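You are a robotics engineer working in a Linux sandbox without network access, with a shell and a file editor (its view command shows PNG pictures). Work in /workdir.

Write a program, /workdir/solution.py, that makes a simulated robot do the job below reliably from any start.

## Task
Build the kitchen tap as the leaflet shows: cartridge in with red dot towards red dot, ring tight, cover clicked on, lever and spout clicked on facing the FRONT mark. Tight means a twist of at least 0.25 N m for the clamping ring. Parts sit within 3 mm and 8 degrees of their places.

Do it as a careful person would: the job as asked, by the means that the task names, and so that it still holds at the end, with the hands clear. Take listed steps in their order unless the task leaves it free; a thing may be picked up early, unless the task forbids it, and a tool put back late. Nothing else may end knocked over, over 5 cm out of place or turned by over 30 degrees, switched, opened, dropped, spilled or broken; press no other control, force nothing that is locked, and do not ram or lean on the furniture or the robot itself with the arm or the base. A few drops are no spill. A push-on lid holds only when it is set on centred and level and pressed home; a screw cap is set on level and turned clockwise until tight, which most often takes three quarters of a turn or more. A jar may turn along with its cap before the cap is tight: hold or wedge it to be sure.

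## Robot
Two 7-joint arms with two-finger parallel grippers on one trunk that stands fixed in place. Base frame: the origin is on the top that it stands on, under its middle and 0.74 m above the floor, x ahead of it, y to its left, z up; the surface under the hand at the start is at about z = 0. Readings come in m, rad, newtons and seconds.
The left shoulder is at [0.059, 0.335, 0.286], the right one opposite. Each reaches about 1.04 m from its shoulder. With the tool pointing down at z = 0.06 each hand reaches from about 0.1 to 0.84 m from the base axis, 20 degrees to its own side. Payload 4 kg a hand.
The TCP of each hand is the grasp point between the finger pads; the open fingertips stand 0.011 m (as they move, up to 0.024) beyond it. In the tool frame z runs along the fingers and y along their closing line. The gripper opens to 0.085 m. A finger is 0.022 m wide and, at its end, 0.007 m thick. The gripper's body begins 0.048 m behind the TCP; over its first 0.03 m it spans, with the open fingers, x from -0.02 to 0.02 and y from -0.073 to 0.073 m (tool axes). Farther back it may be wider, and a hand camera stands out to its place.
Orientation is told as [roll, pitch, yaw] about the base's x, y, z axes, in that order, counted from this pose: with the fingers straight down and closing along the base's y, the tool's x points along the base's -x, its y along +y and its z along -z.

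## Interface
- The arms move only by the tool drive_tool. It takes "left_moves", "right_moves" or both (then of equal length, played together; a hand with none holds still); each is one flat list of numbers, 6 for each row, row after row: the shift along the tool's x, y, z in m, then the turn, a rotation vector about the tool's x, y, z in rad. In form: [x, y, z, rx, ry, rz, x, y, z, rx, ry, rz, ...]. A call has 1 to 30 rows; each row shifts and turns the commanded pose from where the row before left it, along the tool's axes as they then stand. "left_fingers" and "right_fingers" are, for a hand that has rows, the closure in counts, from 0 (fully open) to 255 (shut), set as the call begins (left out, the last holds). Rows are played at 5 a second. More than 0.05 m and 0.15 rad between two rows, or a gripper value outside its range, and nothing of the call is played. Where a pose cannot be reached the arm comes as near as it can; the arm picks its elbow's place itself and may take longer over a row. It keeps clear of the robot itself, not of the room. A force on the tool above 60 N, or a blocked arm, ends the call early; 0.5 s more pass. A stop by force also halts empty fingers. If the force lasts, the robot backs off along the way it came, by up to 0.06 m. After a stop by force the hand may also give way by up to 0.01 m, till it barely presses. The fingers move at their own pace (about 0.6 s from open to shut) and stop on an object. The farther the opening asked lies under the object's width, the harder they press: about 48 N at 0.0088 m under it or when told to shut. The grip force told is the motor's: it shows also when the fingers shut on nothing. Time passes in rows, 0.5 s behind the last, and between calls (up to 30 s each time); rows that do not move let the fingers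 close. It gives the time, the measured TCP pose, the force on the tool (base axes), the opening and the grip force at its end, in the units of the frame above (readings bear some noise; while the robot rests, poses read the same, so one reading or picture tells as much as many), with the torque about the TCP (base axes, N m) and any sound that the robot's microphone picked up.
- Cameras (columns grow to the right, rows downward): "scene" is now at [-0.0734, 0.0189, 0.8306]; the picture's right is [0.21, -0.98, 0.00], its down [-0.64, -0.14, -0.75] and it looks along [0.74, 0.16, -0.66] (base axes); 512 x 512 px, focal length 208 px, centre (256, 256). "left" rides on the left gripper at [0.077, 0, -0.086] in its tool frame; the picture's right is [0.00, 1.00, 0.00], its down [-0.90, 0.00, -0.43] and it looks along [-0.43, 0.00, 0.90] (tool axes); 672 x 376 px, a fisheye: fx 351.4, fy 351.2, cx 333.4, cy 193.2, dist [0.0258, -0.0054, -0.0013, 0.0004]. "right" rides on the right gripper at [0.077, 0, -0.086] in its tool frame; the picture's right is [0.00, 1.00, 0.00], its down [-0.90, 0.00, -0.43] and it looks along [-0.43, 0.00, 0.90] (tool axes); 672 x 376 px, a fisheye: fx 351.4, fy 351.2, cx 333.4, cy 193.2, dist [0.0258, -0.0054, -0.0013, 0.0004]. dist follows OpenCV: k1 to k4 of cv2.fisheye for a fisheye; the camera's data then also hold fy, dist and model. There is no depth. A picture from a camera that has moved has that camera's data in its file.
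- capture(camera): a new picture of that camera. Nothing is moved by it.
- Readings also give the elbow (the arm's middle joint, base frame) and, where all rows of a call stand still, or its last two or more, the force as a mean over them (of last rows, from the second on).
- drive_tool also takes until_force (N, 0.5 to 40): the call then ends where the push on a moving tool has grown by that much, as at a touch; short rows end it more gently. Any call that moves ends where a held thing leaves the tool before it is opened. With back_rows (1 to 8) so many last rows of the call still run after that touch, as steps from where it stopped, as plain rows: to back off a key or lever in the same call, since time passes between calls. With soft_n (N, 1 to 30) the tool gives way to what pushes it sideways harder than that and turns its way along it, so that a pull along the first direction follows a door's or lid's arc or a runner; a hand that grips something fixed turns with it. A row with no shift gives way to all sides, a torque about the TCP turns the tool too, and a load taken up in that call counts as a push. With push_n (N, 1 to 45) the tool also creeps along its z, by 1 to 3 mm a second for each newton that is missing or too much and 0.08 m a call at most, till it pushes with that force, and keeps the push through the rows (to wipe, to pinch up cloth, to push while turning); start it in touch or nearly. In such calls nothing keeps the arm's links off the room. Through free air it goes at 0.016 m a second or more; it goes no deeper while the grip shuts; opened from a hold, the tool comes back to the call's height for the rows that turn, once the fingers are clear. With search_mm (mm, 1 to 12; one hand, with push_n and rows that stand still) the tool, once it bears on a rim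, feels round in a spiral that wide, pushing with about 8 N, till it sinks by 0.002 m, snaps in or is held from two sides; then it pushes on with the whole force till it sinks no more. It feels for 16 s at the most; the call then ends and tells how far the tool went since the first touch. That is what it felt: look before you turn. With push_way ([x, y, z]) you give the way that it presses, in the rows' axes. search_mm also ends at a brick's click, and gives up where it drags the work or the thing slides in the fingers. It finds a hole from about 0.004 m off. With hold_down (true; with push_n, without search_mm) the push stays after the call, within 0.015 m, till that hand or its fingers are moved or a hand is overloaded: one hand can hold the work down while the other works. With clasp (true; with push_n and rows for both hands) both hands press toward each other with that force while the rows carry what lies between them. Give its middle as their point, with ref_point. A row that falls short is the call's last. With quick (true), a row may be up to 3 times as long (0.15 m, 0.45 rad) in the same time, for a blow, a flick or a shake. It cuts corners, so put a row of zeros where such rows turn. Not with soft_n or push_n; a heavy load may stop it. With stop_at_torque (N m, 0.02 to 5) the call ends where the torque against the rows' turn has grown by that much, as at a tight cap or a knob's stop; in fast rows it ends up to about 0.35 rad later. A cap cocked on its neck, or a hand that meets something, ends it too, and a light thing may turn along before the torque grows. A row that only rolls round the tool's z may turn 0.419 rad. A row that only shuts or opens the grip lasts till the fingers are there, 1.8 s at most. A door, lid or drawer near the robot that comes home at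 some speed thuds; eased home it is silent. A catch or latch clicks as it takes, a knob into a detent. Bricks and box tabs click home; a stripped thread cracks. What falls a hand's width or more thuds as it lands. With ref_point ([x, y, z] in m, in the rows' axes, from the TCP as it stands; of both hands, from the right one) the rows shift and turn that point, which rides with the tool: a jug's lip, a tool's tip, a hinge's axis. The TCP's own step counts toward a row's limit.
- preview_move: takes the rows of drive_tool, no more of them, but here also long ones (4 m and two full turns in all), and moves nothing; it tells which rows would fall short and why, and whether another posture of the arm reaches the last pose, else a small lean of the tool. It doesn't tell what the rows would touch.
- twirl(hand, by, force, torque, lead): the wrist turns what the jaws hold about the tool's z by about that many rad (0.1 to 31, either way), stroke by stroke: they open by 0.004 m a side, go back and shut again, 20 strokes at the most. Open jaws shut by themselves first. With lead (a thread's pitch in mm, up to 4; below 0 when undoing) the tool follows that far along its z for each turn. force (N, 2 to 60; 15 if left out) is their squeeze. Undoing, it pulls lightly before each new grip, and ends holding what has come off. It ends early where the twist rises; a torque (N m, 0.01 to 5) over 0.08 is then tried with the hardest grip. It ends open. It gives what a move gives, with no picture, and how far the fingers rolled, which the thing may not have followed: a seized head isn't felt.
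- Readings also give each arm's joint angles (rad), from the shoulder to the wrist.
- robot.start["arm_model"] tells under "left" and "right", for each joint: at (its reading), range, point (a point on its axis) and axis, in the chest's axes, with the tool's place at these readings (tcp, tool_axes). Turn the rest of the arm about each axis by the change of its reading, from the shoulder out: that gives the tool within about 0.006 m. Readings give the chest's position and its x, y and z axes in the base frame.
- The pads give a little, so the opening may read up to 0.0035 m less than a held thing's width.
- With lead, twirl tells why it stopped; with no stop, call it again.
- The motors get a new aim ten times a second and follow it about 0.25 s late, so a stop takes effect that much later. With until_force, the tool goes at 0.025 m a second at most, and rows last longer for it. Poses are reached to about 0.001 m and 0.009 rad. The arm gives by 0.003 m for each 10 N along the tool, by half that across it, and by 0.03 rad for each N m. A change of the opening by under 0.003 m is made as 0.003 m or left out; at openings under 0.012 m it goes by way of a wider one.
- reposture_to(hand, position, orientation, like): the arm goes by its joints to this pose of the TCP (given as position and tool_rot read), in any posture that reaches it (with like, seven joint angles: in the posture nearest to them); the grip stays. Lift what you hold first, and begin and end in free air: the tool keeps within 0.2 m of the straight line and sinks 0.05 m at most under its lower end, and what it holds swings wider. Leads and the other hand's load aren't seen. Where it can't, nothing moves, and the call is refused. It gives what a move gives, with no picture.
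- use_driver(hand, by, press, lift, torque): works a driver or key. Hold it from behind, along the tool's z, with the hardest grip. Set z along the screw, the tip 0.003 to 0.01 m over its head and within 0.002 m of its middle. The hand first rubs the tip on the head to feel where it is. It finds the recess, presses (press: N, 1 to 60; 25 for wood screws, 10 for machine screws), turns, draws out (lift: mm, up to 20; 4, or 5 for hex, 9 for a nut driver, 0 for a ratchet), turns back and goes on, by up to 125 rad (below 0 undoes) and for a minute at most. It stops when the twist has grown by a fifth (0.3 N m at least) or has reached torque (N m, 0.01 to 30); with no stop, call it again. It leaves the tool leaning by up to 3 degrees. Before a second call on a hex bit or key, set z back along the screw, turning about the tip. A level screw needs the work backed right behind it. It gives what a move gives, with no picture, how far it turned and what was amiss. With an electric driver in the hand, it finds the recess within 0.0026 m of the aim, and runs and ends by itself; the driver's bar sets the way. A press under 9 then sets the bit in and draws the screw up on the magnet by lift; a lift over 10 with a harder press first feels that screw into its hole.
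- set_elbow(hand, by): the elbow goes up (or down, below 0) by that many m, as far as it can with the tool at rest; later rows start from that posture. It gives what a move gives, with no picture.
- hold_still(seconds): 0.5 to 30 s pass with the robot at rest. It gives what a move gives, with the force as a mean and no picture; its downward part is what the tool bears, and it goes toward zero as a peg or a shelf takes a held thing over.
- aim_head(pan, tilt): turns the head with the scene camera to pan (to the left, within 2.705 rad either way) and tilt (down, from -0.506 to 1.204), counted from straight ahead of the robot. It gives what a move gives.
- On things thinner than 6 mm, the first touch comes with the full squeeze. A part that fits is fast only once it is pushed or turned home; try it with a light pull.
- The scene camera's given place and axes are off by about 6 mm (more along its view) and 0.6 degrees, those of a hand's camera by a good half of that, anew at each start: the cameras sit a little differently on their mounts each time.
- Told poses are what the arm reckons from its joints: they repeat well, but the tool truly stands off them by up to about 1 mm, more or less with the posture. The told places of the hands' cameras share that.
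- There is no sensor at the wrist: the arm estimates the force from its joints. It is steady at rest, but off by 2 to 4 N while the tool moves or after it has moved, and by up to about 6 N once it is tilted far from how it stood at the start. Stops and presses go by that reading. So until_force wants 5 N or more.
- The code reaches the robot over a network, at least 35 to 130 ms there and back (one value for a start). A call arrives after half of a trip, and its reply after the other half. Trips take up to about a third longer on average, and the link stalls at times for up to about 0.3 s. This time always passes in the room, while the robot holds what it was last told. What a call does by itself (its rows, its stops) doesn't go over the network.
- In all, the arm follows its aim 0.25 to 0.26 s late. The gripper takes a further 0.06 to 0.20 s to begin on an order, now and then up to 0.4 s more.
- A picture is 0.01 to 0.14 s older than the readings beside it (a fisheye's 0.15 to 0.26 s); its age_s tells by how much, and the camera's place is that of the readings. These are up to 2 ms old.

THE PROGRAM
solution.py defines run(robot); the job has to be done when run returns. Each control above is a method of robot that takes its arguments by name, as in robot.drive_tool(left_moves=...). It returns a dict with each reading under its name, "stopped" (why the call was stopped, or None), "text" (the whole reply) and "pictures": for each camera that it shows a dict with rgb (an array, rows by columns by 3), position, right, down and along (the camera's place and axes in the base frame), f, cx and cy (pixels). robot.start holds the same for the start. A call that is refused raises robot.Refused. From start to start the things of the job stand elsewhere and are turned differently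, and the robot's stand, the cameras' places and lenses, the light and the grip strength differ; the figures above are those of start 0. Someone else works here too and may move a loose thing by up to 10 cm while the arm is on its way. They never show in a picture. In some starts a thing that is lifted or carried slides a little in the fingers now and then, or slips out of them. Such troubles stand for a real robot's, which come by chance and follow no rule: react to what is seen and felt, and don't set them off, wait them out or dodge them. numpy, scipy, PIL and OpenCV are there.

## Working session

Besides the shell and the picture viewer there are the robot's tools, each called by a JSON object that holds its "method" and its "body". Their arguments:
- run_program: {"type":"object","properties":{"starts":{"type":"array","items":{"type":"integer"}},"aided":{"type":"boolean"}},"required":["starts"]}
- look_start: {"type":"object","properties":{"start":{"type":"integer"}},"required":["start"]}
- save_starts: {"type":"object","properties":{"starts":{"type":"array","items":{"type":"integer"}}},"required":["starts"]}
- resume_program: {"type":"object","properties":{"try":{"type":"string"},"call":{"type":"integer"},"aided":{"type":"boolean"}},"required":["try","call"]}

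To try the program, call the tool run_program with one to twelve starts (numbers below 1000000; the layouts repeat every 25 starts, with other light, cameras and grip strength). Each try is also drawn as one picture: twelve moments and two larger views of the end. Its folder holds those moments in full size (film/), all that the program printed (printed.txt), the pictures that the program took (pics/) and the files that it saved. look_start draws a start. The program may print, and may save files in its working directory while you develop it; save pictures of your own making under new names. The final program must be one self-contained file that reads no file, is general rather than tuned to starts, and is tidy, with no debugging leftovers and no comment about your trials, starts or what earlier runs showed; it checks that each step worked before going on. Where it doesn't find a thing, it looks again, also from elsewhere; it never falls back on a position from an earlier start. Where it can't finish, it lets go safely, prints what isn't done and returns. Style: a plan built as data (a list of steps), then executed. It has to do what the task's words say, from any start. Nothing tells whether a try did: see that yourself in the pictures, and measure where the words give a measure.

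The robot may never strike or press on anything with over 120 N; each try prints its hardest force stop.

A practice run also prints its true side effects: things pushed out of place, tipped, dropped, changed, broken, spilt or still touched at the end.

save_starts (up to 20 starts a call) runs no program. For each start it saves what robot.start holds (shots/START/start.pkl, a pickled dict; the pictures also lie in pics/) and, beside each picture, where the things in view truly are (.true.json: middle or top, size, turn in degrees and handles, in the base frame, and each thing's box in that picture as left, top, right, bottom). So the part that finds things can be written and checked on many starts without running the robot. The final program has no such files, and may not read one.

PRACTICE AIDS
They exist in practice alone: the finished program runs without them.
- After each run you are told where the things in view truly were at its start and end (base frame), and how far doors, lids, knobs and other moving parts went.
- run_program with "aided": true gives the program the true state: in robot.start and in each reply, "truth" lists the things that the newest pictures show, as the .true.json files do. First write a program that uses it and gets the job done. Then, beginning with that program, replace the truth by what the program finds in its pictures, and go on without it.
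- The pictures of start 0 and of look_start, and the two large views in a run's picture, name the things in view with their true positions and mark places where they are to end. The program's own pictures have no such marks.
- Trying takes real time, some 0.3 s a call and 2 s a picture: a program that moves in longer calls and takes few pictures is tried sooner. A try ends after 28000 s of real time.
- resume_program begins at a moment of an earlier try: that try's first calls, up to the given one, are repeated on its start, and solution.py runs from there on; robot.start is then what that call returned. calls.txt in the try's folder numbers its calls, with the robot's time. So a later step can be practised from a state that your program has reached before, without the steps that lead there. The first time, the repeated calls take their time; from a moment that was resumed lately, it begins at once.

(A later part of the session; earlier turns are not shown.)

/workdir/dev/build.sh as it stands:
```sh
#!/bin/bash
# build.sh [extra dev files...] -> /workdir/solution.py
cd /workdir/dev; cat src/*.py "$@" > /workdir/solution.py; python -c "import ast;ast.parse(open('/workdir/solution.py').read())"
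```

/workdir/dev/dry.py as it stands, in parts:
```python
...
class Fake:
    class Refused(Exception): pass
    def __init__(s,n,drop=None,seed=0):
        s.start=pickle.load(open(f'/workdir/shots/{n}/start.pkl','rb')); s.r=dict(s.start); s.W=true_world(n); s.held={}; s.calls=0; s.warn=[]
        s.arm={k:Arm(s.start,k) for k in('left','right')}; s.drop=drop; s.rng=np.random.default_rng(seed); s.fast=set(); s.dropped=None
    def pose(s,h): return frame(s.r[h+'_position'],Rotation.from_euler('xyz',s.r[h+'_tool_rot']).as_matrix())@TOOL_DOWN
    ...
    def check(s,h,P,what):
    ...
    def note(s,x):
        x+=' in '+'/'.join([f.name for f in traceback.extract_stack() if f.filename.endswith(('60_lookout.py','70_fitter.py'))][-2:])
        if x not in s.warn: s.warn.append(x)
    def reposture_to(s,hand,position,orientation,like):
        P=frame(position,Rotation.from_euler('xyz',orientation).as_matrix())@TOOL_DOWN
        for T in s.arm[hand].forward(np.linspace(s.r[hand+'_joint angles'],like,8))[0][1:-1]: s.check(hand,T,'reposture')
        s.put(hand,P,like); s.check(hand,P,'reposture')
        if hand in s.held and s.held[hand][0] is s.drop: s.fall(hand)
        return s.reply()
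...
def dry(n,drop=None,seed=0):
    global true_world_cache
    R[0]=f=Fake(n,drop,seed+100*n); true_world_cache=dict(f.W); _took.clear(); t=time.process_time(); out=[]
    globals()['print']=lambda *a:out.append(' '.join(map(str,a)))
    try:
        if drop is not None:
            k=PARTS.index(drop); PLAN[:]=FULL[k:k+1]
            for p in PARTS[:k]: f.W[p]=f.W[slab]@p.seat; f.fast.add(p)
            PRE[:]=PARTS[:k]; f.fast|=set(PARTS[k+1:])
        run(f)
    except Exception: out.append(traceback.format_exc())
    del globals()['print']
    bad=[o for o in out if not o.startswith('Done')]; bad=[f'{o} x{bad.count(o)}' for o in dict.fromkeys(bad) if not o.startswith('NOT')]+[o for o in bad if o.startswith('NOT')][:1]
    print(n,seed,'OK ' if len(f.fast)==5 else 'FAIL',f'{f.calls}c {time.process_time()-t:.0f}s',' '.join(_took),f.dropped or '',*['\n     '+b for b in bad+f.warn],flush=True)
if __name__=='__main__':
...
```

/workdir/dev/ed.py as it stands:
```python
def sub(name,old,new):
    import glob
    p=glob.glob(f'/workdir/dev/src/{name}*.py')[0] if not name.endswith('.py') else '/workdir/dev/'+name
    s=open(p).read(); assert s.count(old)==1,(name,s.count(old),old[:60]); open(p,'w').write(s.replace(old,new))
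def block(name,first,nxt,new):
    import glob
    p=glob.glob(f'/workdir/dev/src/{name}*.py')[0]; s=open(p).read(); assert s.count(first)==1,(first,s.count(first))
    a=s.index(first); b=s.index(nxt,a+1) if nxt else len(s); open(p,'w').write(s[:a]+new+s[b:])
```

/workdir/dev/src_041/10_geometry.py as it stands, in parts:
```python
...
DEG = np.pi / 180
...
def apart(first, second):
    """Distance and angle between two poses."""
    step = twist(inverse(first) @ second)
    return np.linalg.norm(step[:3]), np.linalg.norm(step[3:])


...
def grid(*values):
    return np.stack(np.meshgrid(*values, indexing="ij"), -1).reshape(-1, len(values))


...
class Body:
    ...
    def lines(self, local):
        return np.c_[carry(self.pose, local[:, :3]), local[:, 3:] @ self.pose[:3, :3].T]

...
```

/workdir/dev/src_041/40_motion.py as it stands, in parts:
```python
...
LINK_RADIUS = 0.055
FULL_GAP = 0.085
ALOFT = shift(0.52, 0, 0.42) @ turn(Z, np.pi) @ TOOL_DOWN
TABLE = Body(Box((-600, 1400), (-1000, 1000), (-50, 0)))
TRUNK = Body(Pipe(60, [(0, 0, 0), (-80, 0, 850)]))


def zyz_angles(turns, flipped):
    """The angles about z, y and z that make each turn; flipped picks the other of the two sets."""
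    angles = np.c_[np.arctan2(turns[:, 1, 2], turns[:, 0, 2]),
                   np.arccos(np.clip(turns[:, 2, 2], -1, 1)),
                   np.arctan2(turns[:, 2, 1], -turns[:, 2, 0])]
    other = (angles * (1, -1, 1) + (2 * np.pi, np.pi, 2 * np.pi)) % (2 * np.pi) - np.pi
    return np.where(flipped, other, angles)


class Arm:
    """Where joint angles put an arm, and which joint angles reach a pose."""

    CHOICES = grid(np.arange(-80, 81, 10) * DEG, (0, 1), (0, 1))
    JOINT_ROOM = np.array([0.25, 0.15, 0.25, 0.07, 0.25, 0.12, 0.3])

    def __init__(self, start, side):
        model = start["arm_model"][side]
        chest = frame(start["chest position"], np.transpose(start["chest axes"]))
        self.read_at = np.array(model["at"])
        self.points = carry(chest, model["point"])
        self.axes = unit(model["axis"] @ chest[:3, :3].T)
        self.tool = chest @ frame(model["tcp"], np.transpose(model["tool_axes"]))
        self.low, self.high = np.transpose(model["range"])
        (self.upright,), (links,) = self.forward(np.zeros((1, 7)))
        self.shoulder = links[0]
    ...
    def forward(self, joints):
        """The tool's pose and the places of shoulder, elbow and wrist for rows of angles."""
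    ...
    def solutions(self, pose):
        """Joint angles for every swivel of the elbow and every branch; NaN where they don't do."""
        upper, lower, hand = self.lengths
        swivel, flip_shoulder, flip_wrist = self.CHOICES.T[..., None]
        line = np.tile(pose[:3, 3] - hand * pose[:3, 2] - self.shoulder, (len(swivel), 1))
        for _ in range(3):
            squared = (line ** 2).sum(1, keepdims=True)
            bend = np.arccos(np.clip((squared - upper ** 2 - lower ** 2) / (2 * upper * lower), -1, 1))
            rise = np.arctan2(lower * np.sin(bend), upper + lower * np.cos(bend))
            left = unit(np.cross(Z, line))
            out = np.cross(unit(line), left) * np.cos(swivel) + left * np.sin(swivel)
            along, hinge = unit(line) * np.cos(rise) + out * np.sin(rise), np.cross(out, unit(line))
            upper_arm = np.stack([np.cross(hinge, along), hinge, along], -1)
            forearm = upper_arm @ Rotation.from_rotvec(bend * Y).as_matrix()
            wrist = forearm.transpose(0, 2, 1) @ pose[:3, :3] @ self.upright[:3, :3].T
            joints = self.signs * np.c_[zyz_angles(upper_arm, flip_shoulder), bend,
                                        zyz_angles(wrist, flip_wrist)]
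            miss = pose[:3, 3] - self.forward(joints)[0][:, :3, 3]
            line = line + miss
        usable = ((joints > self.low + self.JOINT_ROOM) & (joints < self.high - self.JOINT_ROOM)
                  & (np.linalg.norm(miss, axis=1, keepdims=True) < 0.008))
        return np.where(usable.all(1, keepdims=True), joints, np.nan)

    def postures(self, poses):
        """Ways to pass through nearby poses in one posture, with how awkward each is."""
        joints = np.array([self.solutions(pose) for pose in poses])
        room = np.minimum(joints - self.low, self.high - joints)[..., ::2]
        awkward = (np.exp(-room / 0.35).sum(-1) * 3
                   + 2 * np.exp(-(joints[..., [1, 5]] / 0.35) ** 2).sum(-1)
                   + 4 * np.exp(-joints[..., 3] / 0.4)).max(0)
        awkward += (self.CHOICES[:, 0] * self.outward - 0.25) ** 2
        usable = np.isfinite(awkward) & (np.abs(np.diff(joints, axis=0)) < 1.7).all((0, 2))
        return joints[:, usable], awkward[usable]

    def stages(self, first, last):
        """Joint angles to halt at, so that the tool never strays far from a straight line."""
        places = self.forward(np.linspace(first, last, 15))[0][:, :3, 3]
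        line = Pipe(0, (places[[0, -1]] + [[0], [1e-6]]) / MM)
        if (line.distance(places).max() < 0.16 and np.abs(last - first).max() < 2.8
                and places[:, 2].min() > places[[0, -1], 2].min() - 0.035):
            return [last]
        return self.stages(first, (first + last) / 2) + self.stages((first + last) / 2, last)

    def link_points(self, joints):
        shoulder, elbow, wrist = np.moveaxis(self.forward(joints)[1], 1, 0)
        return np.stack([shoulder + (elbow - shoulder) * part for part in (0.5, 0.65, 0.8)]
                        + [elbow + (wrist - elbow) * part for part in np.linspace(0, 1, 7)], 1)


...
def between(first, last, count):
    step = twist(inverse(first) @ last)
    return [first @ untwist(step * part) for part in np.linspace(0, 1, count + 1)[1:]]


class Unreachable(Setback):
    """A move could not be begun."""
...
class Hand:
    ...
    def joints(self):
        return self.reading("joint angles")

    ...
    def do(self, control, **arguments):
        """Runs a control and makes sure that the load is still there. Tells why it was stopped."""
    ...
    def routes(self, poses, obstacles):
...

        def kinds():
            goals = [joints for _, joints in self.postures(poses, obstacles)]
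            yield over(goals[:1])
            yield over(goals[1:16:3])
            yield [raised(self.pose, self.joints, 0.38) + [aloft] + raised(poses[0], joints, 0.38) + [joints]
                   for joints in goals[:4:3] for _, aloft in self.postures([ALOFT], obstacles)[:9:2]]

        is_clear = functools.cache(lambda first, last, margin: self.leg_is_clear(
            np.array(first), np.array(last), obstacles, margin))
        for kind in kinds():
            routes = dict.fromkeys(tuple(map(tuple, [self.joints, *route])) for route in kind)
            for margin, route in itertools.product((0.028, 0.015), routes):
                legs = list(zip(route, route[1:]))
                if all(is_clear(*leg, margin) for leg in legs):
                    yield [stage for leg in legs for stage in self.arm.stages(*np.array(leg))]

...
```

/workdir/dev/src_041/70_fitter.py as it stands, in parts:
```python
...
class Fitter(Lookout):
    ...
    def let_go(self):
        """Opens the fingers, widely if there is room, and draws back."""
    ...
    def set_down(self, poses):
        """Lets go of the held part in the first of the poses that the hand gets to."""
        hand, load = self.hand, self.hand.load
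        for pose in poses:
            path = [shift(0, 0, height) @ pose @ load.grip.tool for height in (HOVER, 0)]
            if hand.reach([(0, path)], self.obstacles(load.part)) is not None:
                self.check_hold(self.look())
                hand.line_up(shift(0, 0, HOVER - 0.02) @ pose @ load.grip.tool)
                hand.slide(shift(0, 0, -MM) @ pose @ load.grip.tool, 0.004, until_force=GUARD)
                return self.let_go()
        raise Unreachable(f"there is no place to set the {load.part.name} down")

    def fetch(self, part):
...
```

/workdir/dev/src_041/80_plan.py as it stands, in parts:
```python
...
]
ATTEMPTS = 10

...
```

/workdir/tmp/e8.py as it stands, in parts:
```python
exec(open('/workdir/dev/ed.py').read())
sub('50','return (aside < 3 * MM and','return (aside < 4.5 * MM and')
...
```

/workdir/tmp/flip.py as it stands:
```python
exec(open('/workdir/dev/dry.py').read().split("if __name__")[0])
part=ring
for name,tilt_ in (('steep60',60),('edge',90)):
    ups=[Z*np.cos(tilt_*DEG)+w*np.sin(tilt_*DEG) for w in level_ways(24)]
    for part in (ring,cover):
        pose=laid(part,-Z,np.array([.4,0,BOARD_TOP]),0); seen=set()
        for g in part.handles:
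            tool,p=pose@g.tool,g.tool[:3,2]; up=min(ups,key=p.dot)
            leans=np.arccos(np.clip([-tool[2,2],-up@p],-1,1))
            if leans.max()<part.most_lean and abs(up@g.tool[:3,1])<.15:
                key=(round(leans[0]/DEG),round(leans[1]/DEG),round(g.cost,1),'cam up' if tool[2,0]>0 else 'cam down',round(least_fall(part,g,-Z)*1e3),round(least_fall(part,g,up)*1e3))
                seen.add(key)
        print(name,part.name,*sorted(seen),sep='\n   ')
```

```bash
cd /workdir
export OMP_NUM_THREADS=1
python - <<'EOF'
exec(open('/workdir/dev/lib.py').read())
for n in range(25):
    S=pickle.load(open(f'/workdir/shots/{n}/start.pkl','rb')); print(n,np.array(S['left_joint angles'])[[1,5]],np.array(S['right_joint angles'])[[1,5]],end='; ')
print(Arm(S,'left').signs,Arm(S,'right').signs)
EOF
python - <<'EOF'
exec(open('/workdir/dev/ed.py').read())
sub('dry.py',"""        for T in s.arm[hand].forward(np.linspace(s.r[hand+'_joint angles'],like,8))[0][1:-1]: s.check(hand,T,'reposture')
""","""        q0=np.array(s.r[hand+'_joint angles']); way=s.arm[hand].forward(np.linspace(q0,like,8))[0]; s.moves+=1
        s.flips+=like[1]<0 or like[5]<0
        if hand in s.held:
            straight=between(way[0],way[-1],7); dev=np.max([apart(a,b) for a,b in zip(way[1:],straight)],axis=0); s.dev=np.maximum(s.dev,dev)
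            if (q0*like)[[1,5]].min()<0 or dev[1]>1: s.note('refused'); raise s.Refused('no way')
            way=[way[0],*straight]
        for T in way[1:-1]: s.check(hand,T,'reposture')
""")
sub('dry.py',"s.fast=set(); s.dropped=None","s.fast=set(); s.dropped=None; s.moves=s.flips=0; s.dev=np.zeros(2)")
sub('dry.py',"f'{f.calls}c {time","f'{f.calls}c {f.moves}m {f.flips}f dev {f.dev[0]*1e3:.0f}/{f.dev[1]/DEG:.0f} {time")
EOF
(python dev/dry.py "range(0,25,2)" > tmp/d0.txt &  python dev/dry.py "range(1,25,2)" > tmp/d1.txt; wait); cat tmp/d0.txt tmp/d1.txt | cut -c1-200
```

```text
0 [0.29 1.34] [0.57 1.34]; 1 [0.43 1.45] [0.52 1.5 ]; 2 [0.25 1.48] [0.54 1.46]; 3 [0.26 1.41] [0.56 1.41]; 4 [0.32 1.33] [0.26 1.49]; 5 [0.57 1.32] [0.34 1.36]; 6 [-0.75  1.72] [0.35 1.26]; 7 [0.57 1.37] [0.57 1.42]; 8 [0.45 1.42] [0.32 1.51]; 9 [0.23 1.46] [0.38 1.34]; 10 [0.24 1.45] [0.58 1.28]; 11 [0.36 1.52] [0.21 1.47]; 12 [0.58 1.53] [0.4  1.29]; 13 [0.31 1.47] [0.49 1.29]; 14 [0.23 1.48] [0.2  1.42]; 15 [0.23 1.47] [0.34 1.44]; 16 [0.27 1.42] [0.57 1.42]; 17 [0.5 1.3] [0.31 1.52]; 18 [0.55 1.36] [0.31 1.36]; 19 [0.55 1.38] [0.43 1.46]; 20 [0.47 1.56] [0.3  1.44]; 21 [0.3  1.25] [0.38 1.36]; 22 [0.4  1.27] [0.42 1.41]; 23 [0.44 1.38] [0.3  1.48]; 24 [0.61 1.48] [0.44 1.37]; [-1.  1.  1.  1.  1.  1.  1.] [ 1.  1. -1.  1. -1.  1. -1.]
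0 0 OK  263c 76m 2f dev 31/2 11s car:r0 cla:r0 cov:r0 lev:l17 spo:l3 spo:l0 
2 0 OK  264c 77m 4f dev 33/9 11s car:r0 cla:r0 cov:r0 lev:l2 spo:l3 spo:l0 
4 0 OK  267c 80m 2f dev 31/9 12s car:r0 cla:r0 cov:r0 lev:l2 spo:l3 spo:l0 
6 0 OK  292c 89m 2f dev 42/11 13s car:r28 car:l0 cla:r0 cov:r0 lev:l2 spo:l3 spo:l0 
8 0 OK  271c 85m 0f dev 35/9 12s car:r0 cla:r0 cov:r0 lev:l11 spo:l3 spo:l0 
10 0 OK  273c 90m 4f dev 136/154 13s car:l0 cla:r0 cov:r0 lev:l11 spo:l3 spo:l0  
     refused in insert
12 0 OK  263c 76m 2f dev 21/9 11s car:r0 cla:r0 cov:r0 lev:l2 spo:l3 spo:l0 
14 0 OK  270c 84m 2f dev 29/9 12s car:r0 cla:r0 cov:r0 lev:l2 spo:l3 spo:l0 
16 0 OK  270c 83m 2f dev 51/3 12s car:r0 cla:r0 cov:r0 lev:l2 spo:l3 spo:l0 
18 0 OK  266c 79m 2f dev 31/8 11s car:r0 cla:r0 cov:r0 lev:l11 spo:l3 spo:l0 
20 0 OK  269c 82m 2f dev 49/3 12s car:r0 cla:r0 cov:r0 lev:l2 spo:l3 spo:l0 
22 0 OK  267c 80m 1f dev 35/7 11s car:r0 cla:r0 cov:r0 lev:l2 spo:l3 spo:l0 
24 0 OK  263c 76m 0f dev 22/5 12s car:r0 cla:r0 cov:r0 lev:l2 spo:l3 spo:l0 
1 0 OK  264c 77m 0f dev 23/7 12s car:r0 cla:r0 cov:l0 lev:l2 spo:l3 spo:l0 
3 0 OK  273c 90m 8f dev 132/27 12s car:r0 cla:r0 cov:r0 lev:l13 spo:l3 spo:l0  
     refused in insert
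5 0 OK  262c 75m 0f dev 21/7 11s car:r0 cla:r0 cov:r0 lev:l2 spo:l3 spo:l0 
7 0 OK  285c 81m 8f dev 19/4 12s car:r0 cla:r0 cov:r0 lev:l11 lev:l12 spo:l3 spo:l0 
9 0 OK  265c 78m 2f dev 20/6 12s car:r0 cla:r0 cov:r0 lev:l2 spo:l3 spo:l0 
11 0 OK  262c 75m 2f dev 40/9 11s car:r0 cla:r0 cov:r0 lev:l2 spo:l3 spo:l0 
13 0 OK  267c 80m 4f dev 32/7 11s car:r0 cla:r0 cov:r0 lev:l2 spo:l3 spo:l0 
15 0 OK  261c 74m 0f dev 23/7 12s car:r0 cla:r0 cov:r0 lev:l2 spo:l3 spo:l0 
17 0 OK  287c 83m 0f dev 23/8 12s car:r0 cla:r0 cov:r0 lev:l11 lev:l12 spo:l3 spo:l0 
19 0 OK  263c 76m 0f dev 33/7 11s car:r0 cla:r0 cov:r0 lev:l2 spo:l3 spo:l0 
21 0 OK  268c 81m 4f dev 52/8 11s car:r0 cla:r0 cov:r0 lev:l2 spo:l3 spo:l0 
23 0 OK  292c 88m 1f dev 64/10 13s car:r45 car:l0 cla:r0 cov:r0 lev:l2 spo:l3 spo:l0 
```

```bash
cd /workdir && export OMP_NUM_THREADS=1 && python - <<'EOF'
exec(open('/workdir/dev/ed.py').read())
block('40','def zyz_angles(turns, flipped):','class Arm:','''def zyz_angles(turns):
    """The angles about z, y and z that make each turn; the middle one is never below zero."""
    return np.c_[np.arctan2(turns[:, 1, 2], turns[:, 0, 2]),
                 np.arccos(np.clip(turns[:, 2, 2], -1, 1)),
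                 np.arctan2(turns[:, 2, 1], -turns[:, 2, 0])]


''')
sub('40','''    """Where joint angles put an arm, and which joint angles reach a pose."""

    CHOICES = grid(np.arange(-80, 81, 10) * DEG, (0, 1), (0, 1))
''','''    """Where joint angles put an arm, and which joint angles reach a pose.

    Shoulder and wrist are always bent the same way round, as they can't flip over under a load.
    """

    SWIVELS = np.arange(-90, 91, 7.5) * DEG
''')
sub('40','"""Joint angles for every swivel of the elbow and every branch; NaN where they don\'t do."""','"""Joint angles for every swivel of the elbow; NaN where they don\'t do."""')
sub('40',"        swivel, flip_shoulder, flip_wrist = self.CHOICES.T[..., None]\n","        swivel = self.SWIVELS[:, None]\n")
sub('40','''np.c_[zyz_angles(upper_arm, flip_shoulder), bend,
                                        zyz_angles(wrist, flip_wrist)]''','np.c_[zyz_angles(upper_arm), bend, zyz_angles(wrist)]')
sub('40','''                  & (np.linalg.norm(miss, axis=1, keepdims=True) < 0.008))''','''                  & (np.linalg.norm(miss, axis=1, keepdims=True) < 0.008) & (joints[:, 5:6] > 0.2))''')
sub('40','(self.CHOICES[:, 0] * self.outward - 0.25) ** 2','(self.SWIVELS * self.outward - 0.25) ** 2')
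block('40','    def stages(self, first, last):','    def link_points','''    def stages(self, first, last, stray):
        """Joint angles to halt at, so that the tool keeps within a distance and an angle of a straight way."""
        poses = self.forward(np.linspace(first, last, 11))[0]
        misses = [apart(*pair) for pair in zip(poses[1:], between(poses[0], poses[-1], 10))]
        if (np.less(misses, stray).all() and np.abs(last - first).max() < 2.8
                and poses[:, 2, 3].min() > poses[[0, -1], 2, 3].min() - 0.035):
            return [last]
        middle = (first + last) / 2
        return self.stages(first, middle, stray) + self.stages(middle, last, stray)

''')
sub('40','''        is_clear = functools.cache(''','''        stray = LOADED_STRAY if self.load else EMPTY_STRAY
        is_clear = functools.cache(''')
sub('40','self.arm.stages(*np.array(leg))]','self.arm.stages(*np.array(leg), stray)]')
sub('40','''FULL_GAP = 0.085
''','''FULL_GAP = 0.085
# Routes are planned by the joints, but the robot carries a load in straight lines.
EMPTY_STRAY, LOADED_STRAY = (0.16, np.inf), (0.01, 4 * DEG)
''')
sub('70','''                return self.let_go()
        raise Unreachable(f"there is no place''','''                return self.let_go()
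            hand.dead_ends.append(path[1])
        raise Unreachable(f"there is no place''')
sub('80','ATTEMPTS = 10','ATTEMPTS = 20')
EOF
(python dev/dry.py "range(0,25,2)" > tmp/d0.txt &  python dev/dry.py "range(1,25,2)" > tmp/d1.txt; wait); cat tmp/d0.txt tmp/d1.txt | cut -c1-200
```

```text
0 0 OK  271c 84m 0f dev 8/1 12s car:r0 cla:r0 cov:r0 lev:l17 spo:l3 spo:l0 
2 0 OK  272c 85m 0f dev 9/2 11s car:r0 cla:r0 cov:r0 lev:l2 spo:l3 spo:l0 
4 0 OK  276c 89m 0f dev 10/3 11s car:r0 cla:r0 cov:r0 lev:l2 spo:l3 spo:l0 
6 0 OK  300c 97m 0f dev 8/2 12s car:r28 car:l0 cla:r0 cov:r0 lev:l2 spo:l3 spo:l0 
8 0 OK  278c 92m 0f dev 9/2 11s car:r0 cla:r0 cov:r0 lev:l11 spo:l3 spo:l0 
10 0 OK  278c 91m 0f dev 10/2 11s car:l0 cla:r0 cov:r0 lev:l11 spo:l3 spo:l0 
12 0 OK  270c 83m 0f dev 9/3 10s car:r0 cla:r0 cov:r0 lev:l2 spo:l3 spo:l0 
14 0 OK  276c 90m 0f dev 9/4 13s car:r0 cla:r0 cov:r0 lev:l2 spo:l3 spo:l0 
16 0 OK  278c 91m 0f dev 10/1 11s car:r0 cla:r0 cov:r0 lev:l2 spo:l3 spo:l0 
18 0 OK  273c 86m 0f dev 10/2 11s car:r0 cla:r0 cov:r0 lev:l11 spo:l3 spo:l0 
20 0 OK  279c 92m 0f dev 10/2 11s car:r0 cla:r0 cov:r0 lev:l2 spo:l3 spo:l0 
22 0 OK  271c 84m 0f dev 9/3 10s car:r0 cla:r0 cov:r0 lev:l2 spo:l3 spo:l0 
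24 0 OK  270c 83m 0f dev 7/1 11s car:r0 cla:r0 cov:r0 lev:l2 spo:l3 spo:l0 
1 0 OK  270c 83m 0f dev 6/2 12s car:r0 cla:r0 cov:l0 lev:l2 spo:l3 spo:l0 
3 0 OK  276c 89m 0f dev 9/3 13s car:r0 cla:r0 cov:r0 lev:l13 spo:l3 spo:l0 
5 0 OK  269c 82m 0f dev 8/2 11s car:r0 cla:r0 cov:r0 lev:l2 spo:l3 spo:l0 
7 0 OK  293c 89m 0f dev 10/3 12s car:r0 cla:r0 cov:r0 lev:l11 lev:l12 spo:l3 spo:l0 
9 0 OK  268c 81m 0f dev 10/1 11s car:r0 cla:r0 cov:r0 lev:l2 spo:l3 spo:l0 
11 0 OK  273c 86m 0f dev 10/3 10s car:r0 cla:r0 cov:r0 lev:l2 spo:l3 spo:l0 
13 0 OK  272c 85m 0f dev 9/2 11s car:r0 cla:r0 cov:r0 lev:l2 spo:l3 spo:l0 
15 0 OK  267c 80m 0f dev 10/2 10s car:r0 cla:r0 cov:r0 lev:l2 spo:l3 spo:l0 
17 0 OK  291c 87m 0f dev 9/2 12s car:r0 cla:r0 cov:r0 lev:l11 lev:l12 spo:l3 spo:l0 
19 0 OK  271c 84m 0f dev 8/2 11s car:r0 cla:r0 cov:r0 lev:l2 spo:l3 spo:l0 
21 0 OK  276c 89m 0f dev 10/3 11s car:r0 cla:r0 cov:r0 lev:l2 spo:l3 spo:l0 
23 0 OK  298c 94m 0f dev 8/4 12s car:r45 car:l0 cla:r0 cov:r0 lev:l2 spo:l3 spo:l0 
```

```bash
cd /workdir && export OMP_NUM_THREADS=1 && cat > dev/dryall.sh <<'EOF'
#!/bin/bash
# dryall.sh tag seeds parts...
cd /workdir; export OMP_NUM_THREADS=1; t=$1; n=$2; shift; shift
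for p in "$@"; do
  python dev/dry.py "range(0,25,2)" $p $n > tmp/${t}_${p}_0.txt & python dev/dry.py "range(1,25,2)" $p $n > tmp/${t}_${p}_1.txt; wait
done
EOF
chmod +x dev/dryall.sh; time dev/dryall.sh a 2 ring cover; cat tmp/a_ring_*.txt tmp/a_cover_*.txt | cut -c1-190
```

```text
0 0 OK  177c 76m 0f dev 9/1 8s cla:r0 cla:r30 cla:r33 cla:r0 clamping ring up[-0. -0. -1.] (590.2,-195.4,22.8) yaw 0.0 tilt 180.0 
     Setback: the clamping ring slipped out of the fingers x1
0 1 OK  174c 73m 0f dev 9/1 9s cla:r0 cla:r30 cla:r33 cla:r0 clamping ring up[-0. -0. -1.] (599.2,-226.1,22.8) yaw 0.0 tilt 180.0 
     Setback: the clamping ring slipped out of the fingers x1
2 0 OK  170c 69m 0f dev 9/2 9s cla:r0 cla:r30 cla:r30 cla:r0 clamping ring up[-0. -0. -1.] (325.3,-178.1,22.8) yaw 0.0 tilt 180.0 
     Setback: the clamping ring slipped out of the fingers x1
2 1 OK  167c 66m 0f dev 9/4 9s cla:r0 cla:r30 cla:r30 cla:r0 clamping ring up[-0. -0. -1.] (357.0,-200.5,22.8) yaw 0.0 tilt 180.0 
     Setback: the clamping ring slipped out of the fingers x1
4 0 OK  169c 68m 0f dev 9/2 9s cla:r0 cla:r30 cla:r30 cla:r0 clamping ring up[-0. -0. -1.] (376.5,-232.1,22.8) yaw 0.0 tilt 180.0 
     Setback: the clamping ring slipped out of the fingers x1
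4 1 OK  169c 68m 0f dev 9/2 10s cla:r0 cla:r30 cla:r30 cla:r0 clamping ring up[-0. -0. -1.] (394.0,-208.3,22.8) yaw 0.0 tilt 180.0 
     Setback: the clamping ring slipped out of the fingers x1
6 0 OK  139c 56m 0f dev 5/1 9s cla:r0 cla:r30 cla:r0 clamping ring up[1. 0. 0.] (288.8,-140.4,32.0) yaw 132.8 tilt 90.0 
     Setback: the clamping ring slipped out of the fingers x1
6 1 OK  168c 68m 0f dev 10/3 9s cla:r0 cla:r30 cla:r30 cla:r0 clamping ring up[-0. -0. -1.] (309.6,-107.7,22.8) yaw 0.0 tilt 180.0 
     Setback: the clamping ring slipped out of the fingers x1
8 0 OK  169c 69m 0f dev 9/2 9s cla:r0 cla:r30 cla:r30 cla:r0 clamping ring up[-0. -0. -1.] (353.9,-177.2,22.8) yaw 0.0 tilt 180.0 
     Setback: the clamping ring slipped out of the fingers x1
8 1 OK  173c 73m 0f dev 9/2 9s cla:r0 cla:r30 cla:r30 cla:r0 clamping ring up[-0. -0. -1.] (424.9,-166.6,13.8) yaw 0.0 tilt 180.0 
     Setback: the clamping ring slipped out of the fingers x1
10 0 OK  170c 69m 0f dev 8/2 9s cla:r0 cla:r30 cla:r30 cla:r0 clamping ring up[-0. -0. -1.] (365.5,-81.9,49.8) yaw 0.0 tilt 180.0 
     Setback: the clamping ring slipped out of the fingers x1
10 1 OK  142c 58m 0f dev 8/4 8s cla:r0 cla:r30 cla:r0 clamping ring up[1. 0. 0.] (292.1,-106.0,32.0) yaw 129.7 tilt 90.0 
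     Setback: the clamping ring slipped out of the fingers x1
12 0 OK  168c 67m 0f dev 9/2 9s cla:r0 cla:r30 cla:r30 cla:r0 clamping ring up[-0. -0. -1.] (370.0,-227.4,22.8) yaw 0.0 tilt 180.0 
     Setback: the clamping ring slipped out of the fingers x1
12 1 OK  171c 70m 0f dev 9/2 9s cla:r0 cla:r30 cla:r30 cla:r0 clamping ring up[-0. -0. -1.] (319.8,-202.6,22.8) yaw 0.0 tilt 180.0 
     Setback: the clamping ring slipped out of the fingers x1
14 0 OK  169c 69m 0f dev 9/2 9s cla:r0 cla:r30 cla:r30 cla:r0 clamping ring up[-0. -0. -1.] (346.1,-198.9,22.8) yaw 0.0 tilt 180.0 
     Setback: the clamping ring slipped out of the fingers x1
14 1 OK  150c 67m 0f dev 10/2 9s cla:r0 cla:l33 cla:l0 clamping ring up[1. 0. 0.] (317.3,-180.8,32.0) yaw 21.6 tilt 90.0 
     Setback: the clamping ring slipped out of the fingers x1
16 0 OK  172c 71m 0f dev 9/1 9s cla:r0 cla:r30 cla:r30 cla:r0 clamping ring up[-0. -0. -1.] (527.0,-214.6,22.8) yaw 0.0 tilt 180.0 
     Setback: the clamping ring slipped out of the fingers x1
16 1 OK  142c 58m 0f dev 7/1 7s cla:r0 cla:r30 cla:r0 clamping ring up[1. 0. 0.] (543.2,-275.3,32.0) yaw 144.5 tilt 90.0 
     Setback: the clamping ring slipped out of the fingers x1
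18 0 OK  168c 67m 0f dev 10/2 10s cla:r0 cla:r30 cla:r30 cla:r0 clamping ring up[-0. -0. -1.] (348.2,-189.9,22.8) yaw 0.0 tilt 180.0 
     Setback: the clamping ring slipped out of the fingers x1
18 1 OK  168c 67m 0f dev 10/2 9s cla:r0 cla:r30 cla:r30 cla:r0 clamping ring up[-0. -0. -1.] (375.6,-162.9,22.8) yaw 0.0 tilt 180.0 
     Setback: the clamping ring slipped out of the fingers x1
20 0 OK  174c 73m 0f dev 9/1 8s cla:r0 cla:r30 cla:r30 cla:r0 clamping ring up[-0. -0. -1.] (525.9,-221.8,22.8) yaw 0.0 tilt 180.0 
     Setback: the clamping ring slipped out of the fingers x1
20 1 OK  173c 72m 0f dev 10/2 8s cla:r0 cla:r30 cla:r30 cla:r0 clamping ring up[-0. -0. -1.] (570.5,-256.2,22.8) yaw 0.0 tilt 180.0 
     Setback: the clamping ring slipped out of the fingers x1
22 0 OK  169c 68m 0f dev 10/2 9s cla:r0 cla:r30 cla:r30 cla:r0 clamping ring up[-0. -0. -1.] (356.7,-104.7,22.8) yaw 0.0 tilt 180.0 
     Setback: the clamping ring slipped out of the fingers x1
22 1 OK  146c 62m 0f dev 10/1 7s cla:r0 cla:r30 cla:r0 clamping ring up[1. 0. 0.] (406.5,-184.2,32.0) yaw -66.3 tilt 90.0 
     Setback: the clamping ring slipped out of the fingers x1
24 0 OK  143c 59m 0f dev 9/1 8s cla:r0 cla:r30 cla:r0 clamping ring up[1. 0. 0.] (376.4,-181.6,32.0) yaw 123.7 tilt 90.0 
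     Setback: the clamping ring slipped out of the fingers x1
24 1 OK  171c 70m 0f dev 9/2 9s cla:r0 cla:r30 cla:r30 cla:r0 clamping ring up[-0. -0. -1.] (391.2,-109.6,22.8) yaw 0.0 tilt 180.0 
     Setback: the clamping ring slipped out of the fingers x1
1 0 OK  169c 68m 0f dev 9/3 9s cla:r0 cla:r30 cla:r30 cla:r0 clamping ring up[-0. -0. -1.] (344.2,-118.2,22.8) yaw 0.0 tilt 180.0 
     Setback: the clamping ring slipped out of the fingers x1
1 1 OK  172c 71m 0f dev 9/2 9s cla:r0 cla:r30 cla:r30 cla:r0 clamping ring up[-0. -0. -1.] (416.1,-142.4,13.8) yaw 0.0 tilt 180.0 
     Setback: the clamping ring slipped out of the fingers x1
3 0 OK  169c 68m 0f dev 9/2 8s cla:r0 cla:r30 cla:r30 cla:r0 clamping ring up[-0. -0. -1.] (386.6,-139.2,22.8) yaw 0.0 tilt 180.0 
     Setback: the clamping ring slipped out of the fingers x1
3 1 OK  171c 70m 0f dev 9/2 9s cla:r0 cla:r30 cla:r30 cla:r0 clamping ring up[-0. -0. -1.] (387.6,-117.3,22.8) yaw 0.0 tilt 180.0 
     Setback: the clamping ring slipped out of the fingers x1
5 0 OK  169c 68m 0f dev 9/4 9s cla:r0 cla:r30 cla:r30 cla:r0 clamping ring up[-0. -0. -1.] (341.5,-134.7,22.8) yaw 0.0 tilt 180.0 
     Setback: the clamping ring slipped out of the fingers x1
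5 1 OK  139c 55m 0f dev 4/1 8s cla:r0 cla:r30 cla:r0 clamping ring up[1. 0. 0.] (340.1,-164.3,32.0) yaw -79.1 tilt 90.0 
     Setback: the clamping ring slipped out of the fingers x1
7 0 OK  137c 53m 0f dev 10/2 7s cla:r0 cla:r33 cla:r0 clamping ring up[1. 0. 0.] (342.2,-78.0,32.0) yaw 66.2 tilt 90.0 
     Setback: the clamping ring slipped out of the fingers x1
7 1 OK  141c 57m 0f dev 10/1 8s cla:r0 cla:l30 cla:l0 clamping ring up[1. 0. 0.] (270.7,-80.2,32.0) yaw 25.9 tilt 90.0 
     Setback: the clamping ring slipped out of the fingers x1
9 0 OK  169c 68m 0f dev 9/3 9s cla:r0 cla:r30 cla:r30 cla:r0 clamping ring up[-0. -0. -1.] (369.1,-146.7,22.8) yaw 0.0 tilt 180.0 
     Setback: the clamping ring slipped out of the fingers x1
9 1 OK  167c 66m 0f dev 9/3 9s cla:r0 cla:r30 cla:r30 cla:r0 clamping ring up[-0. -0. -1.] (334.5,-106.3,22.8) yaw 0.0 tilt 180.0 
     Setback: the clamping ring slipped out of the fingers x1
11 0 OK  168c 67m 0f dev 9/2 9s cla:r0 cla:r30 cla:r30 cla:r0 clamping ring up[-0. -0. -1.] (375.9,-210.8,22.8) yaw 0.0 tilt 180.0 
     Setback: the clamping ring slipped out of the fingers x1
11 1 OK  166c 65m 0f dev 9/2 8s cla:r0 cla:r30 cla:r33 cla:r0 clamping ring up[-0. -0. -1.] (308.0,-218.4,22.8) yaw 0.0 tilt 180.0 
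     Setback: the clamping ring slipped out of the fingers x1
13 0 OK  169c 68m 0f dev 9/2 9s cla:r0 cla:r30 cla:r30 cla:r0 clamping ring up[-0. -0. -1.] (373.3,-211.2,22.8) yaw 0.0 tilt 180.0 
     Setback: the clamping ring slipped out of the fingers x1
13 1 OK  168c 67m 0f dev 9/4 8s cla:r0 cla:r30 cla:r30 cla:r0 clamping ring up[-0. -0. -1.] (388.3,-137.3,22.8) yaw 0.0 tilt 180.0 
     Setback: the clamping ring slipped out of the fingers x1
15 0 OK  169c 68m 0f dev 9/2 9s cla:r0 cla:r30 cla:r30 cla:r0 clamping ring up[-0. -0. -1.] (367.8,-177.7,22.8) yaw 0.0 tilt 180.0 
     Setback: the clamping ring slipped out of the fingers x1
15 1 OK  145c 61m 0f dev 9/1 7s cla:r0 cla:r33 cla:r0 clamping ring up[1. 0. 0.] (349.5,-159.7,32.0) yaw -10.6 tilt 90.0 
     Setback: the clamping ring slipped out of the fingers x1
17 0 OK  170c 69m 0f dev 9/2 9s cla:r0 cla:r30 cla:r30 cla:r0 clamping ring up[-0. -0. -1.] (353.8,-164.1,22.8) yaw 0.0 tilt 180.0 
     Setback: the clamping ring slipped out of the fingers x1
17 1 OK  168c 67m 0f dev 9/2 10s cla:r0 cla:r30 cla:r30 cla:r0 clamping ring up[-0. -0. -1.] (329.7,-170.8,22.8) yaw 0.0 tilt 180.0 
     Setback: the clamping ring slipped out of the fingers x1
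19 0 OK  169c 68m 0f dev 9/3 9s cla:r0 cla:r30 cla:r33 cla:r0 clamping ring up[-0. -0. -1.] (306.3,-136.5,22.8) yaw 0.0 tilt 180.0 
     Setback: the clamping ring slipped out of the fingers x1
19 1 OK  142c 58m 0f dev 9/2 7s cla:r0 cla:r30 cla:r0 clamping ring up[1. 0. 0.] (337.0,-144.5,32.0) yaw -69.4 tilt 90.0 
     Setback: the clamping ring slipped out of the fingers x1
21 0 OK  139c 55m 0f dev 7/1 7s cla:r0 cla:r30 cla:r0 clamping ring up[1. 0. 0.] (306.1,-153.7,32.0) yaw 111.8 tilt 90.0 
     Setback: the clamping ring slipped out of the fingers x1
21 1 OK  168c 67m 0f dev 8/2 8s cla:r0 cla:r30 cla:r30 cla:r0 clamping ring up[-0. -0. -1.] (440.1,-139.1,13.8) yaw 0.0 tilt 180.0 
     Setback: the clamping ring slipped out of the fingers x1
23 0 OK  142c 58m 0f dev 9/4 8s cla:r0 cla:r30 cla:r0 clamping ring up[1. 0. 0.] (308.5,-187.0,32.0) yaw 153.9 tilt 90.0 
     Setback: the clamping ring slipped out of the fingers x1
23 1 OK  166c 65m 0f dev 9/4 9s cla:r0 cla:r30 cla:r30 cla:r0 clamping ring up[-0. -0. -1.] (328.9,-146.2,22.8) yaw 0.0 tilt 180.0 
     Setback: the clamping ring slipped out of the fingers x1
0 0 OK  169c 69m 0f dev 9/4 9s cov:r0 cov:r45 cov:r30 cov:r0 cover up[-0. -0. -1.] (481.2,-233.4,26.9) yaw 0.0 tilt 180.0 
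     Setback: the cover slipped out of the fingers x1
0 1 OK  169c 69m 0f dev 9/2 9s cov:r0 cov:r45 cov:r30 cov:r0 cover up[-0. -0. -1.] (490.2,-264.1,26.9) yaw 0.0 tilt 180.0 
     Setback: the cover slipped out of the fingers x1
2 0 OK  167c 67m 0f dev 7/2 7s cov:r0 cov:r45 cov:r30 cov:r0 cover up[-0. -0. -1.] (239.6,-126.1,26.9) yaw 0.0 tilt 180.0 
     Setback: the cover slipped out of the fingers x1
2 1 OK  166c 66m 0f dev 10/2 8s cov:r0 cov:r45 cov:r30 cov:r0 cover up[-0. -0. -1.] (271.3,-148.3,26.9) yaw 0.0 tilt 180.0 
     Setback: the cover slipped out of the fingers x1
4 0 OK  166c 66m 0f dev 8/2 8s cov:r0 cov:r45 cov:r30 cov:r0 cover up[-0. -0. -1.] (277.5,-185.7,26.9) yaw 0.0 tilt 180.0 
     Setback: the cover slipped out of the fingers x1
4 1 OK  168c 68m 0f dev 10/3 8s cov:r0 cov:r45 cov:r30 cov:r0 cover up[-0. -0. -1.] (295.2,-161.2,26.9) yaw 0.0 tilt 180.0 
     Setback: the cover slipped out of the fingers x1
6 0 OK  165c 65m 0f dev 7/2 9s cov:r0 cov:r45 cov:r33 cov:l0 cover up[-0. -0. -1.] (213.6,-147.3,26.9) yaw 0.0 tilt 180.0 
     Setback: the cover slipped out of the fingers x1
6 1 OK  163c 63m 0f dev 8/2 10s cov:r0 cov:r45 cov:l30 cov:l0 cover up[-0. -0. -1.] (231.4,-64.6,26.9) yaw 0.0 tilt 180.0 
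     Setback: the cover slipped out of the fingers x1
8 0 OK  167c 68m 0f dev 7/2 8s cov:r0 cov:r45 cov:r30 cov:r0 cover up[-0. -0. -1.] (261.9,-120.2,26.9) yaw 0.0 tilt 180.0 
     Setback: the cover slipped out of the fingers x1
8 1 OK  164c 65m 0f dev 9/2 8s cov:r0 cov:r45 cov:r30 cov:r0 cover up[-0. -0. -1.] (332.9,-108.6,26.9) yaw 0.0 tilt 180.0 
     Setback: the cover slipped out of the fingers x1
10 0 OK  141c 58m 0f dev 6/1 8s cov:r0 cov:r33 cov:r0 cover up[1. 0. 0.] (233.8,-145.5,34.9) yaw 100.9 tilt 90.0 
     Setback: the cover slipped out of the fingers x1
10 1 OK  166c 66m 0f dev 9/2 8s cov:r0 cov:r45 cov:r30 cov:r0 cover up[-0. -0. -1.] (248.5,-160.8,26.9) yaw 0.0 tilt 180.0 
     Setback: the cover slipped out of the fingers x1
12 0 OK  167c 67m 0f dev 7/2 9s cov:r0 cov:r45 cov:r33 cov:r0 cover up[-0. -0. -1.] (271.9,-184.2,26.9) yaw 0.0 tilt 180.0 
     Setback: the cover slipped out of the fingers x1
12 1 OK  168c 68m 0f dev 9/2 9s cov:r0 cov:r45 cov:r33 cov:l0 cover up[-0. -0. -1.] (221.2,-160.8,26.9) yaw 0.0 tilt 180.0 
     Setback: the cover slipped out of the fingers x1
14 0 OK  171c 72m 0f dev 10/1 12s cov:r0 cov:r45 cov:l30 cov:l0 cover up[-0. -0. -1.] (259.1,-155.1,26.9) yaw 0.0 tilt 180.0 
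     Setback: the cover slipped out of the fingers x1
14 1 OK  173c 74m 0f dev 10/3 11s cov:r0 cov:r45 cov:l30 cov:l0 cover up[-0. -0. -1.] (192.4,-157.4,26.9) yaw 0.0 tilt 180.0 
     Setback: the cover slipped out of the fingers x1
16 0 OK  167c 67m 0f dev 9/2 9s cov:r0 cov:r45 cov:r41 cov:r0 cover up[-0. -0. -1.] (431.0,-264.6,26.9) yaw 0.0 tilt 180.0 
     Setback: the cover slipped out of the fingers x1
16 1 OK  143c 60m 0f dev 9/1 7s cov:r0 cov:r30 cov:r0 cover up[1. 0. 0.] (445.0,-323.7,34.9) yaw 144.5 tilt 90.0 
     Setback: the cover slipped out of the fingers x1
18 0 OK  174c 75m 0f dev 6/1 11s cov:r0 cov:r45 cov:l41 cov:r0 cover up[-0. -0. -1.] (258.1,-161.3,26.9) yaw 0.0 tilt 180.0 
     Setback: the cover slipped out of the fingers x1
18 1 OK  166c 66m 0f dev 8/2 10s cov:r0 cov:r45 cov:r33 cov:r0 cover up[-0. -0. -1.] (282.7,-137.6,26.9) yaw 0.0 tilt 180.0 
     Setback: the cover slipped out of the fingers x1
20 0 OK  170c 70m 0f dev 9/2 9s cov:r0 cov:r45 cov:r30 cov:r0 cover up[-0. -0. -1.] (408.9,-245.8,26.9) yaw 0.0 tilt 180.0 
     Setback: the cover slipped out of the fingers x1
20 1 OK  141c 58m 0f dev 9/4 8s cov:r0 cov:r30 cov:r0 cover up[1. 0. 0.] (476.8,-234.5,34.9) yaw 86.7 tilt 90.0 
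     Setback: the cover slipped out of the fingers x1
22 0 OK  146c 64m 0f dev 7/1 9s cov:r0 cov:l33 cov:r0 cover up[1. 0. 0.] (207.4,-180.1,34.9) yaw 24.8 tilt 90.0 
     Setback: the cover slipped out of the fingers x1
22 1 OK  140c 57m 0f dev 8/2 6s cov:r0 cov:r30 cov:r0 cover up[1. 0. 0.] (293.9,-167.9,34.9) yaw -66.3 tilt 90.0 
     Setback: the cover slipped out of the fingers x1
24 0 OK  141c 58m 0f dev 4/4 8s cov:r0 cov:r30 cov:r0 cover up[1. 0. 0.] (275.5,-147.3,34.9) yaw 123.7 tilt 90.0 
     Setback: the cover slipped out of the fingers x1
24 1 OK  164c 65m 0f dev 8/2 12s cov:r0 cov:r45 cov:l30 cov:r0 cover up[-0. -0. -1.] (263.5,-51.6,26.9) yaw 0.0 tilt 180.0 
     Setback: the cover slipped out of the fingers x1
1 0 OK  172c 73m 0f dev 10/2 9s cov:l0 cov:r45 cov:r30 cov:r0 cover up[-0. -0. -1.] (279.8,-133.9,26.9) yaw 0.0 tilt 180.0 
     Setback: the cover slipped out of the fingers x1
1 1 OK  173c 74m 0f dev 8/2 9s cov:l0 cov:r45 cov:r30 cov:r0 cover up[-0. -0. -1.] (305.4,-119.6,26.9) yaw 0.0 tilt 180.0 
     Setback: the cover slipped out of the fingers x1
3 0 OK  166c 66m 0f dev 10/2 7s cov:r0 cov:r45 cov:r33 cov:r0 cover up[-0. -0. -1.] (250.5,-147.2,26.9) yaw 0.0 tilt 180.0 
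     Setback: the cover slipped out of the fingers x1
3 1 OK  172c 73m 0f dev 7/4 11s cov:r0 cov:r45 cov:l41 cov:l0 cover up[-0. -0. -1.] (201.9,-153.5,26.9) yaw 0.0 tilt 180.0 
     Setback: the cover slipped out of the fingers x1
5 0 OK  174c 75m 0f dev 7/1 11s cov:r0 cov:r45 cov:l41 cov:l0 cover up[-0. -0. -1.] (263.7,-93.8,26.9) yaw 0.0 tilt 180.0 
     Setback: the cover slipped out of the fingers x1
5 1 OK  165c 65m 0f dev 9/2 8s cov:r0 cov:r45 cov:r30 cov:r0 cover up[-0. -0. -1.] (301.4,-77.0,26.9) yaw 0.0 tilt 180.0 
     Setback: the cover slipped out of the fingers x1
7 0 OK  138c 56m 0f dev 6/2 7s cov:r0 cov:l30 cov:r0 cover up[1. 0. 0.] (243.6,-34.2,34.9) yaw 66.2 tilt 90.0 
     Setback: the cover slipped out of the fingers x1
7 1 OK  140c 57m 0f dev 8/2 7s cov:r0 cov:l33 cov:l0 cover up[1. 0. 0.] (175.1,-34.4,34.9) yaw 25.9 tilt 90.0 
     Setback: the cover slipped out of the fingers x1
9 0 OK  172c 72m 0f dev 9/3 8s cov:r0 cov:r45 cov:r30 cov:r0 cover up[-0. -0. -1.] (275.2,-107.6,26.9) yaw 0.0 tilt 180.0 
     Setback: the cover slipped out of the fingers x1
9 1 OK  171c 72m 0f dev 10/2 11s cov:r0 cov:r45 cov:l33 cov:l0 cover up[-0. -0. -1.] (241.1,-64.6,26.9) yaw 0.0 tilt 180.0 
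     Setback: the cover slipped out of the fingers x1
11 0 OK  165c 65m 0f dev 10/2 8s cov:r0 cov:r45 cov:r30 cov:r0 cover up[-0. -0. -1.] (277.7,-136.8,26.9) yaw 0.0 tilt 180.0 
     Setback: the cover slipped out of the fingers x1
11 1 OK  166c 66m 0f dev 8/2 8s cov:r0 cov:r45 cov:r30 cov:r0 cover up[-0. -0. -1.] (303.1,-93.3,26.9) yaw 0.0 tilt 180.0 
     Setback: the cover slipped out of the fingers x1
13 0 OK  168c 68m 0f dev 9/3 9s cov:r0 cov:r45 cov:r33 cov:l0 cover up[-0. -0. -1.] (248.9,-195.7,26.9) yaw 0.0 tilt 180.0 
     Setback: the cover slipped out of the fingers x1
13 1 OK  169c 69m 0f dev 10/2 10s cov:r0 cov:r45 cov:r33 cov:r0 cover up[-0. -0. -1.] (301.0,-108.0,26.9) yaw 0.0 tilt 180.0 
     Setback: the cover slipped out of the fingers x1
15 0 OK  169c 69m 0f dev 8/2 8s cov:r0 cov:r45 cov:r30 cov:r0 cover up[-0. -0. -1.] (272.3,-137.7,26.9) yaw 0.0 tilt 180.0 
     Setback: the cover slipped out of the fingers x1
15 1 OK  144c 62m 0f dev 10/2 7s cov:r0 cov:l33 cov:r0 cover up[1. 0. 0.] (257.4,-119.3,34.9) yaw -10.6 tilt 90.0 
     Setback: the cover slipped out of the fingers x1
17 0 OK  169c 69m 0f dev 9/3 7s cov:r0 cov:r45 cov:r30 cov:r0 cover up[-0. -0. -1.] (348.3,-100.4,26.9) yaw 0.0 tilt 180.0 
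     Setback: the cover slipped out of the fingers x1
17 1 OK  167c 68m 0f dev 8/3 9s cov:r0 cov:r45 cov:l33 cov:r0 cover up[-0. -0. -1.] (238.1,-88.6,26.9) yaw 0.0 tilt 180.0 
     Setback: the cover slipped out of the fingers x1
19 0 OK  170c 71m 0f dev 9/2 10s cov:r0 cov:r45 cov:l30 cov:r0 cover up[-0. -0. -1.] (214.0,-105.8,26.9) yaw 0.0 tilt 180.0 
     Setback: the cover slipped out of the fingers x1
19 1 OK  138c 55m 0f dev 7/3 6s cov:r0 cov:r33 cov:r0 cover up[1. 0. 0.] (245.1,-117.6,34.9) yaw -69.4 tilt 90.0 
     Setback: the cover slipped out of the fingers x1
21 0 OK  142c 59m 0f dev 8/2 8s cov:r0 cov:r60 cov:l0 cover up[1. 0. 0.] (197.4,-129.8,34.9) yaw 111.8 tilt 90.0 
     Setback: the cover slipped out of the fingers x1
21 1 OK  163c 63m 0f dev 10/2 8s cov:r0 cov:r45 cov:r30 cov:r0 cover up[-0. -0. -1.] (332.0,-116.7,26.9) yaw 0.0 tilt 180.0 
     Setback: the cover slipped out of the fingers x1
23 0 OK  165c 65m 0f dev 8/2 9s cov:r0 cov:r45 cov:r33 cov:l0 cover up[-0. -0. -1.] (198.9,-175.0,26.9) yaw 0.0 tilt 180.0 
     Setback: the cover slipped out of the fingers x1
23 1 OK  173c 74m 0f dev 10/2 9s cov:r0 cov:r45 cov:l41 cov:r0 cover up[-0. -0. -1.] (223.4,-116.7,26.9) yaw 0.0 tilt 180.0 
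     Setback: the cover slipped out of the fingers x1
real	7m41.533s
user	14m23.748s
sys	0m0.583s
```

```bash
cd /workdir && cp -r dev/src dev/src_044 && (nohup dev/dryall.sh a 2 cartridge lever spout > /dev/null 2>&1 &) ; dev/build.sh log.py flip.py
```

```text
(no output)
```

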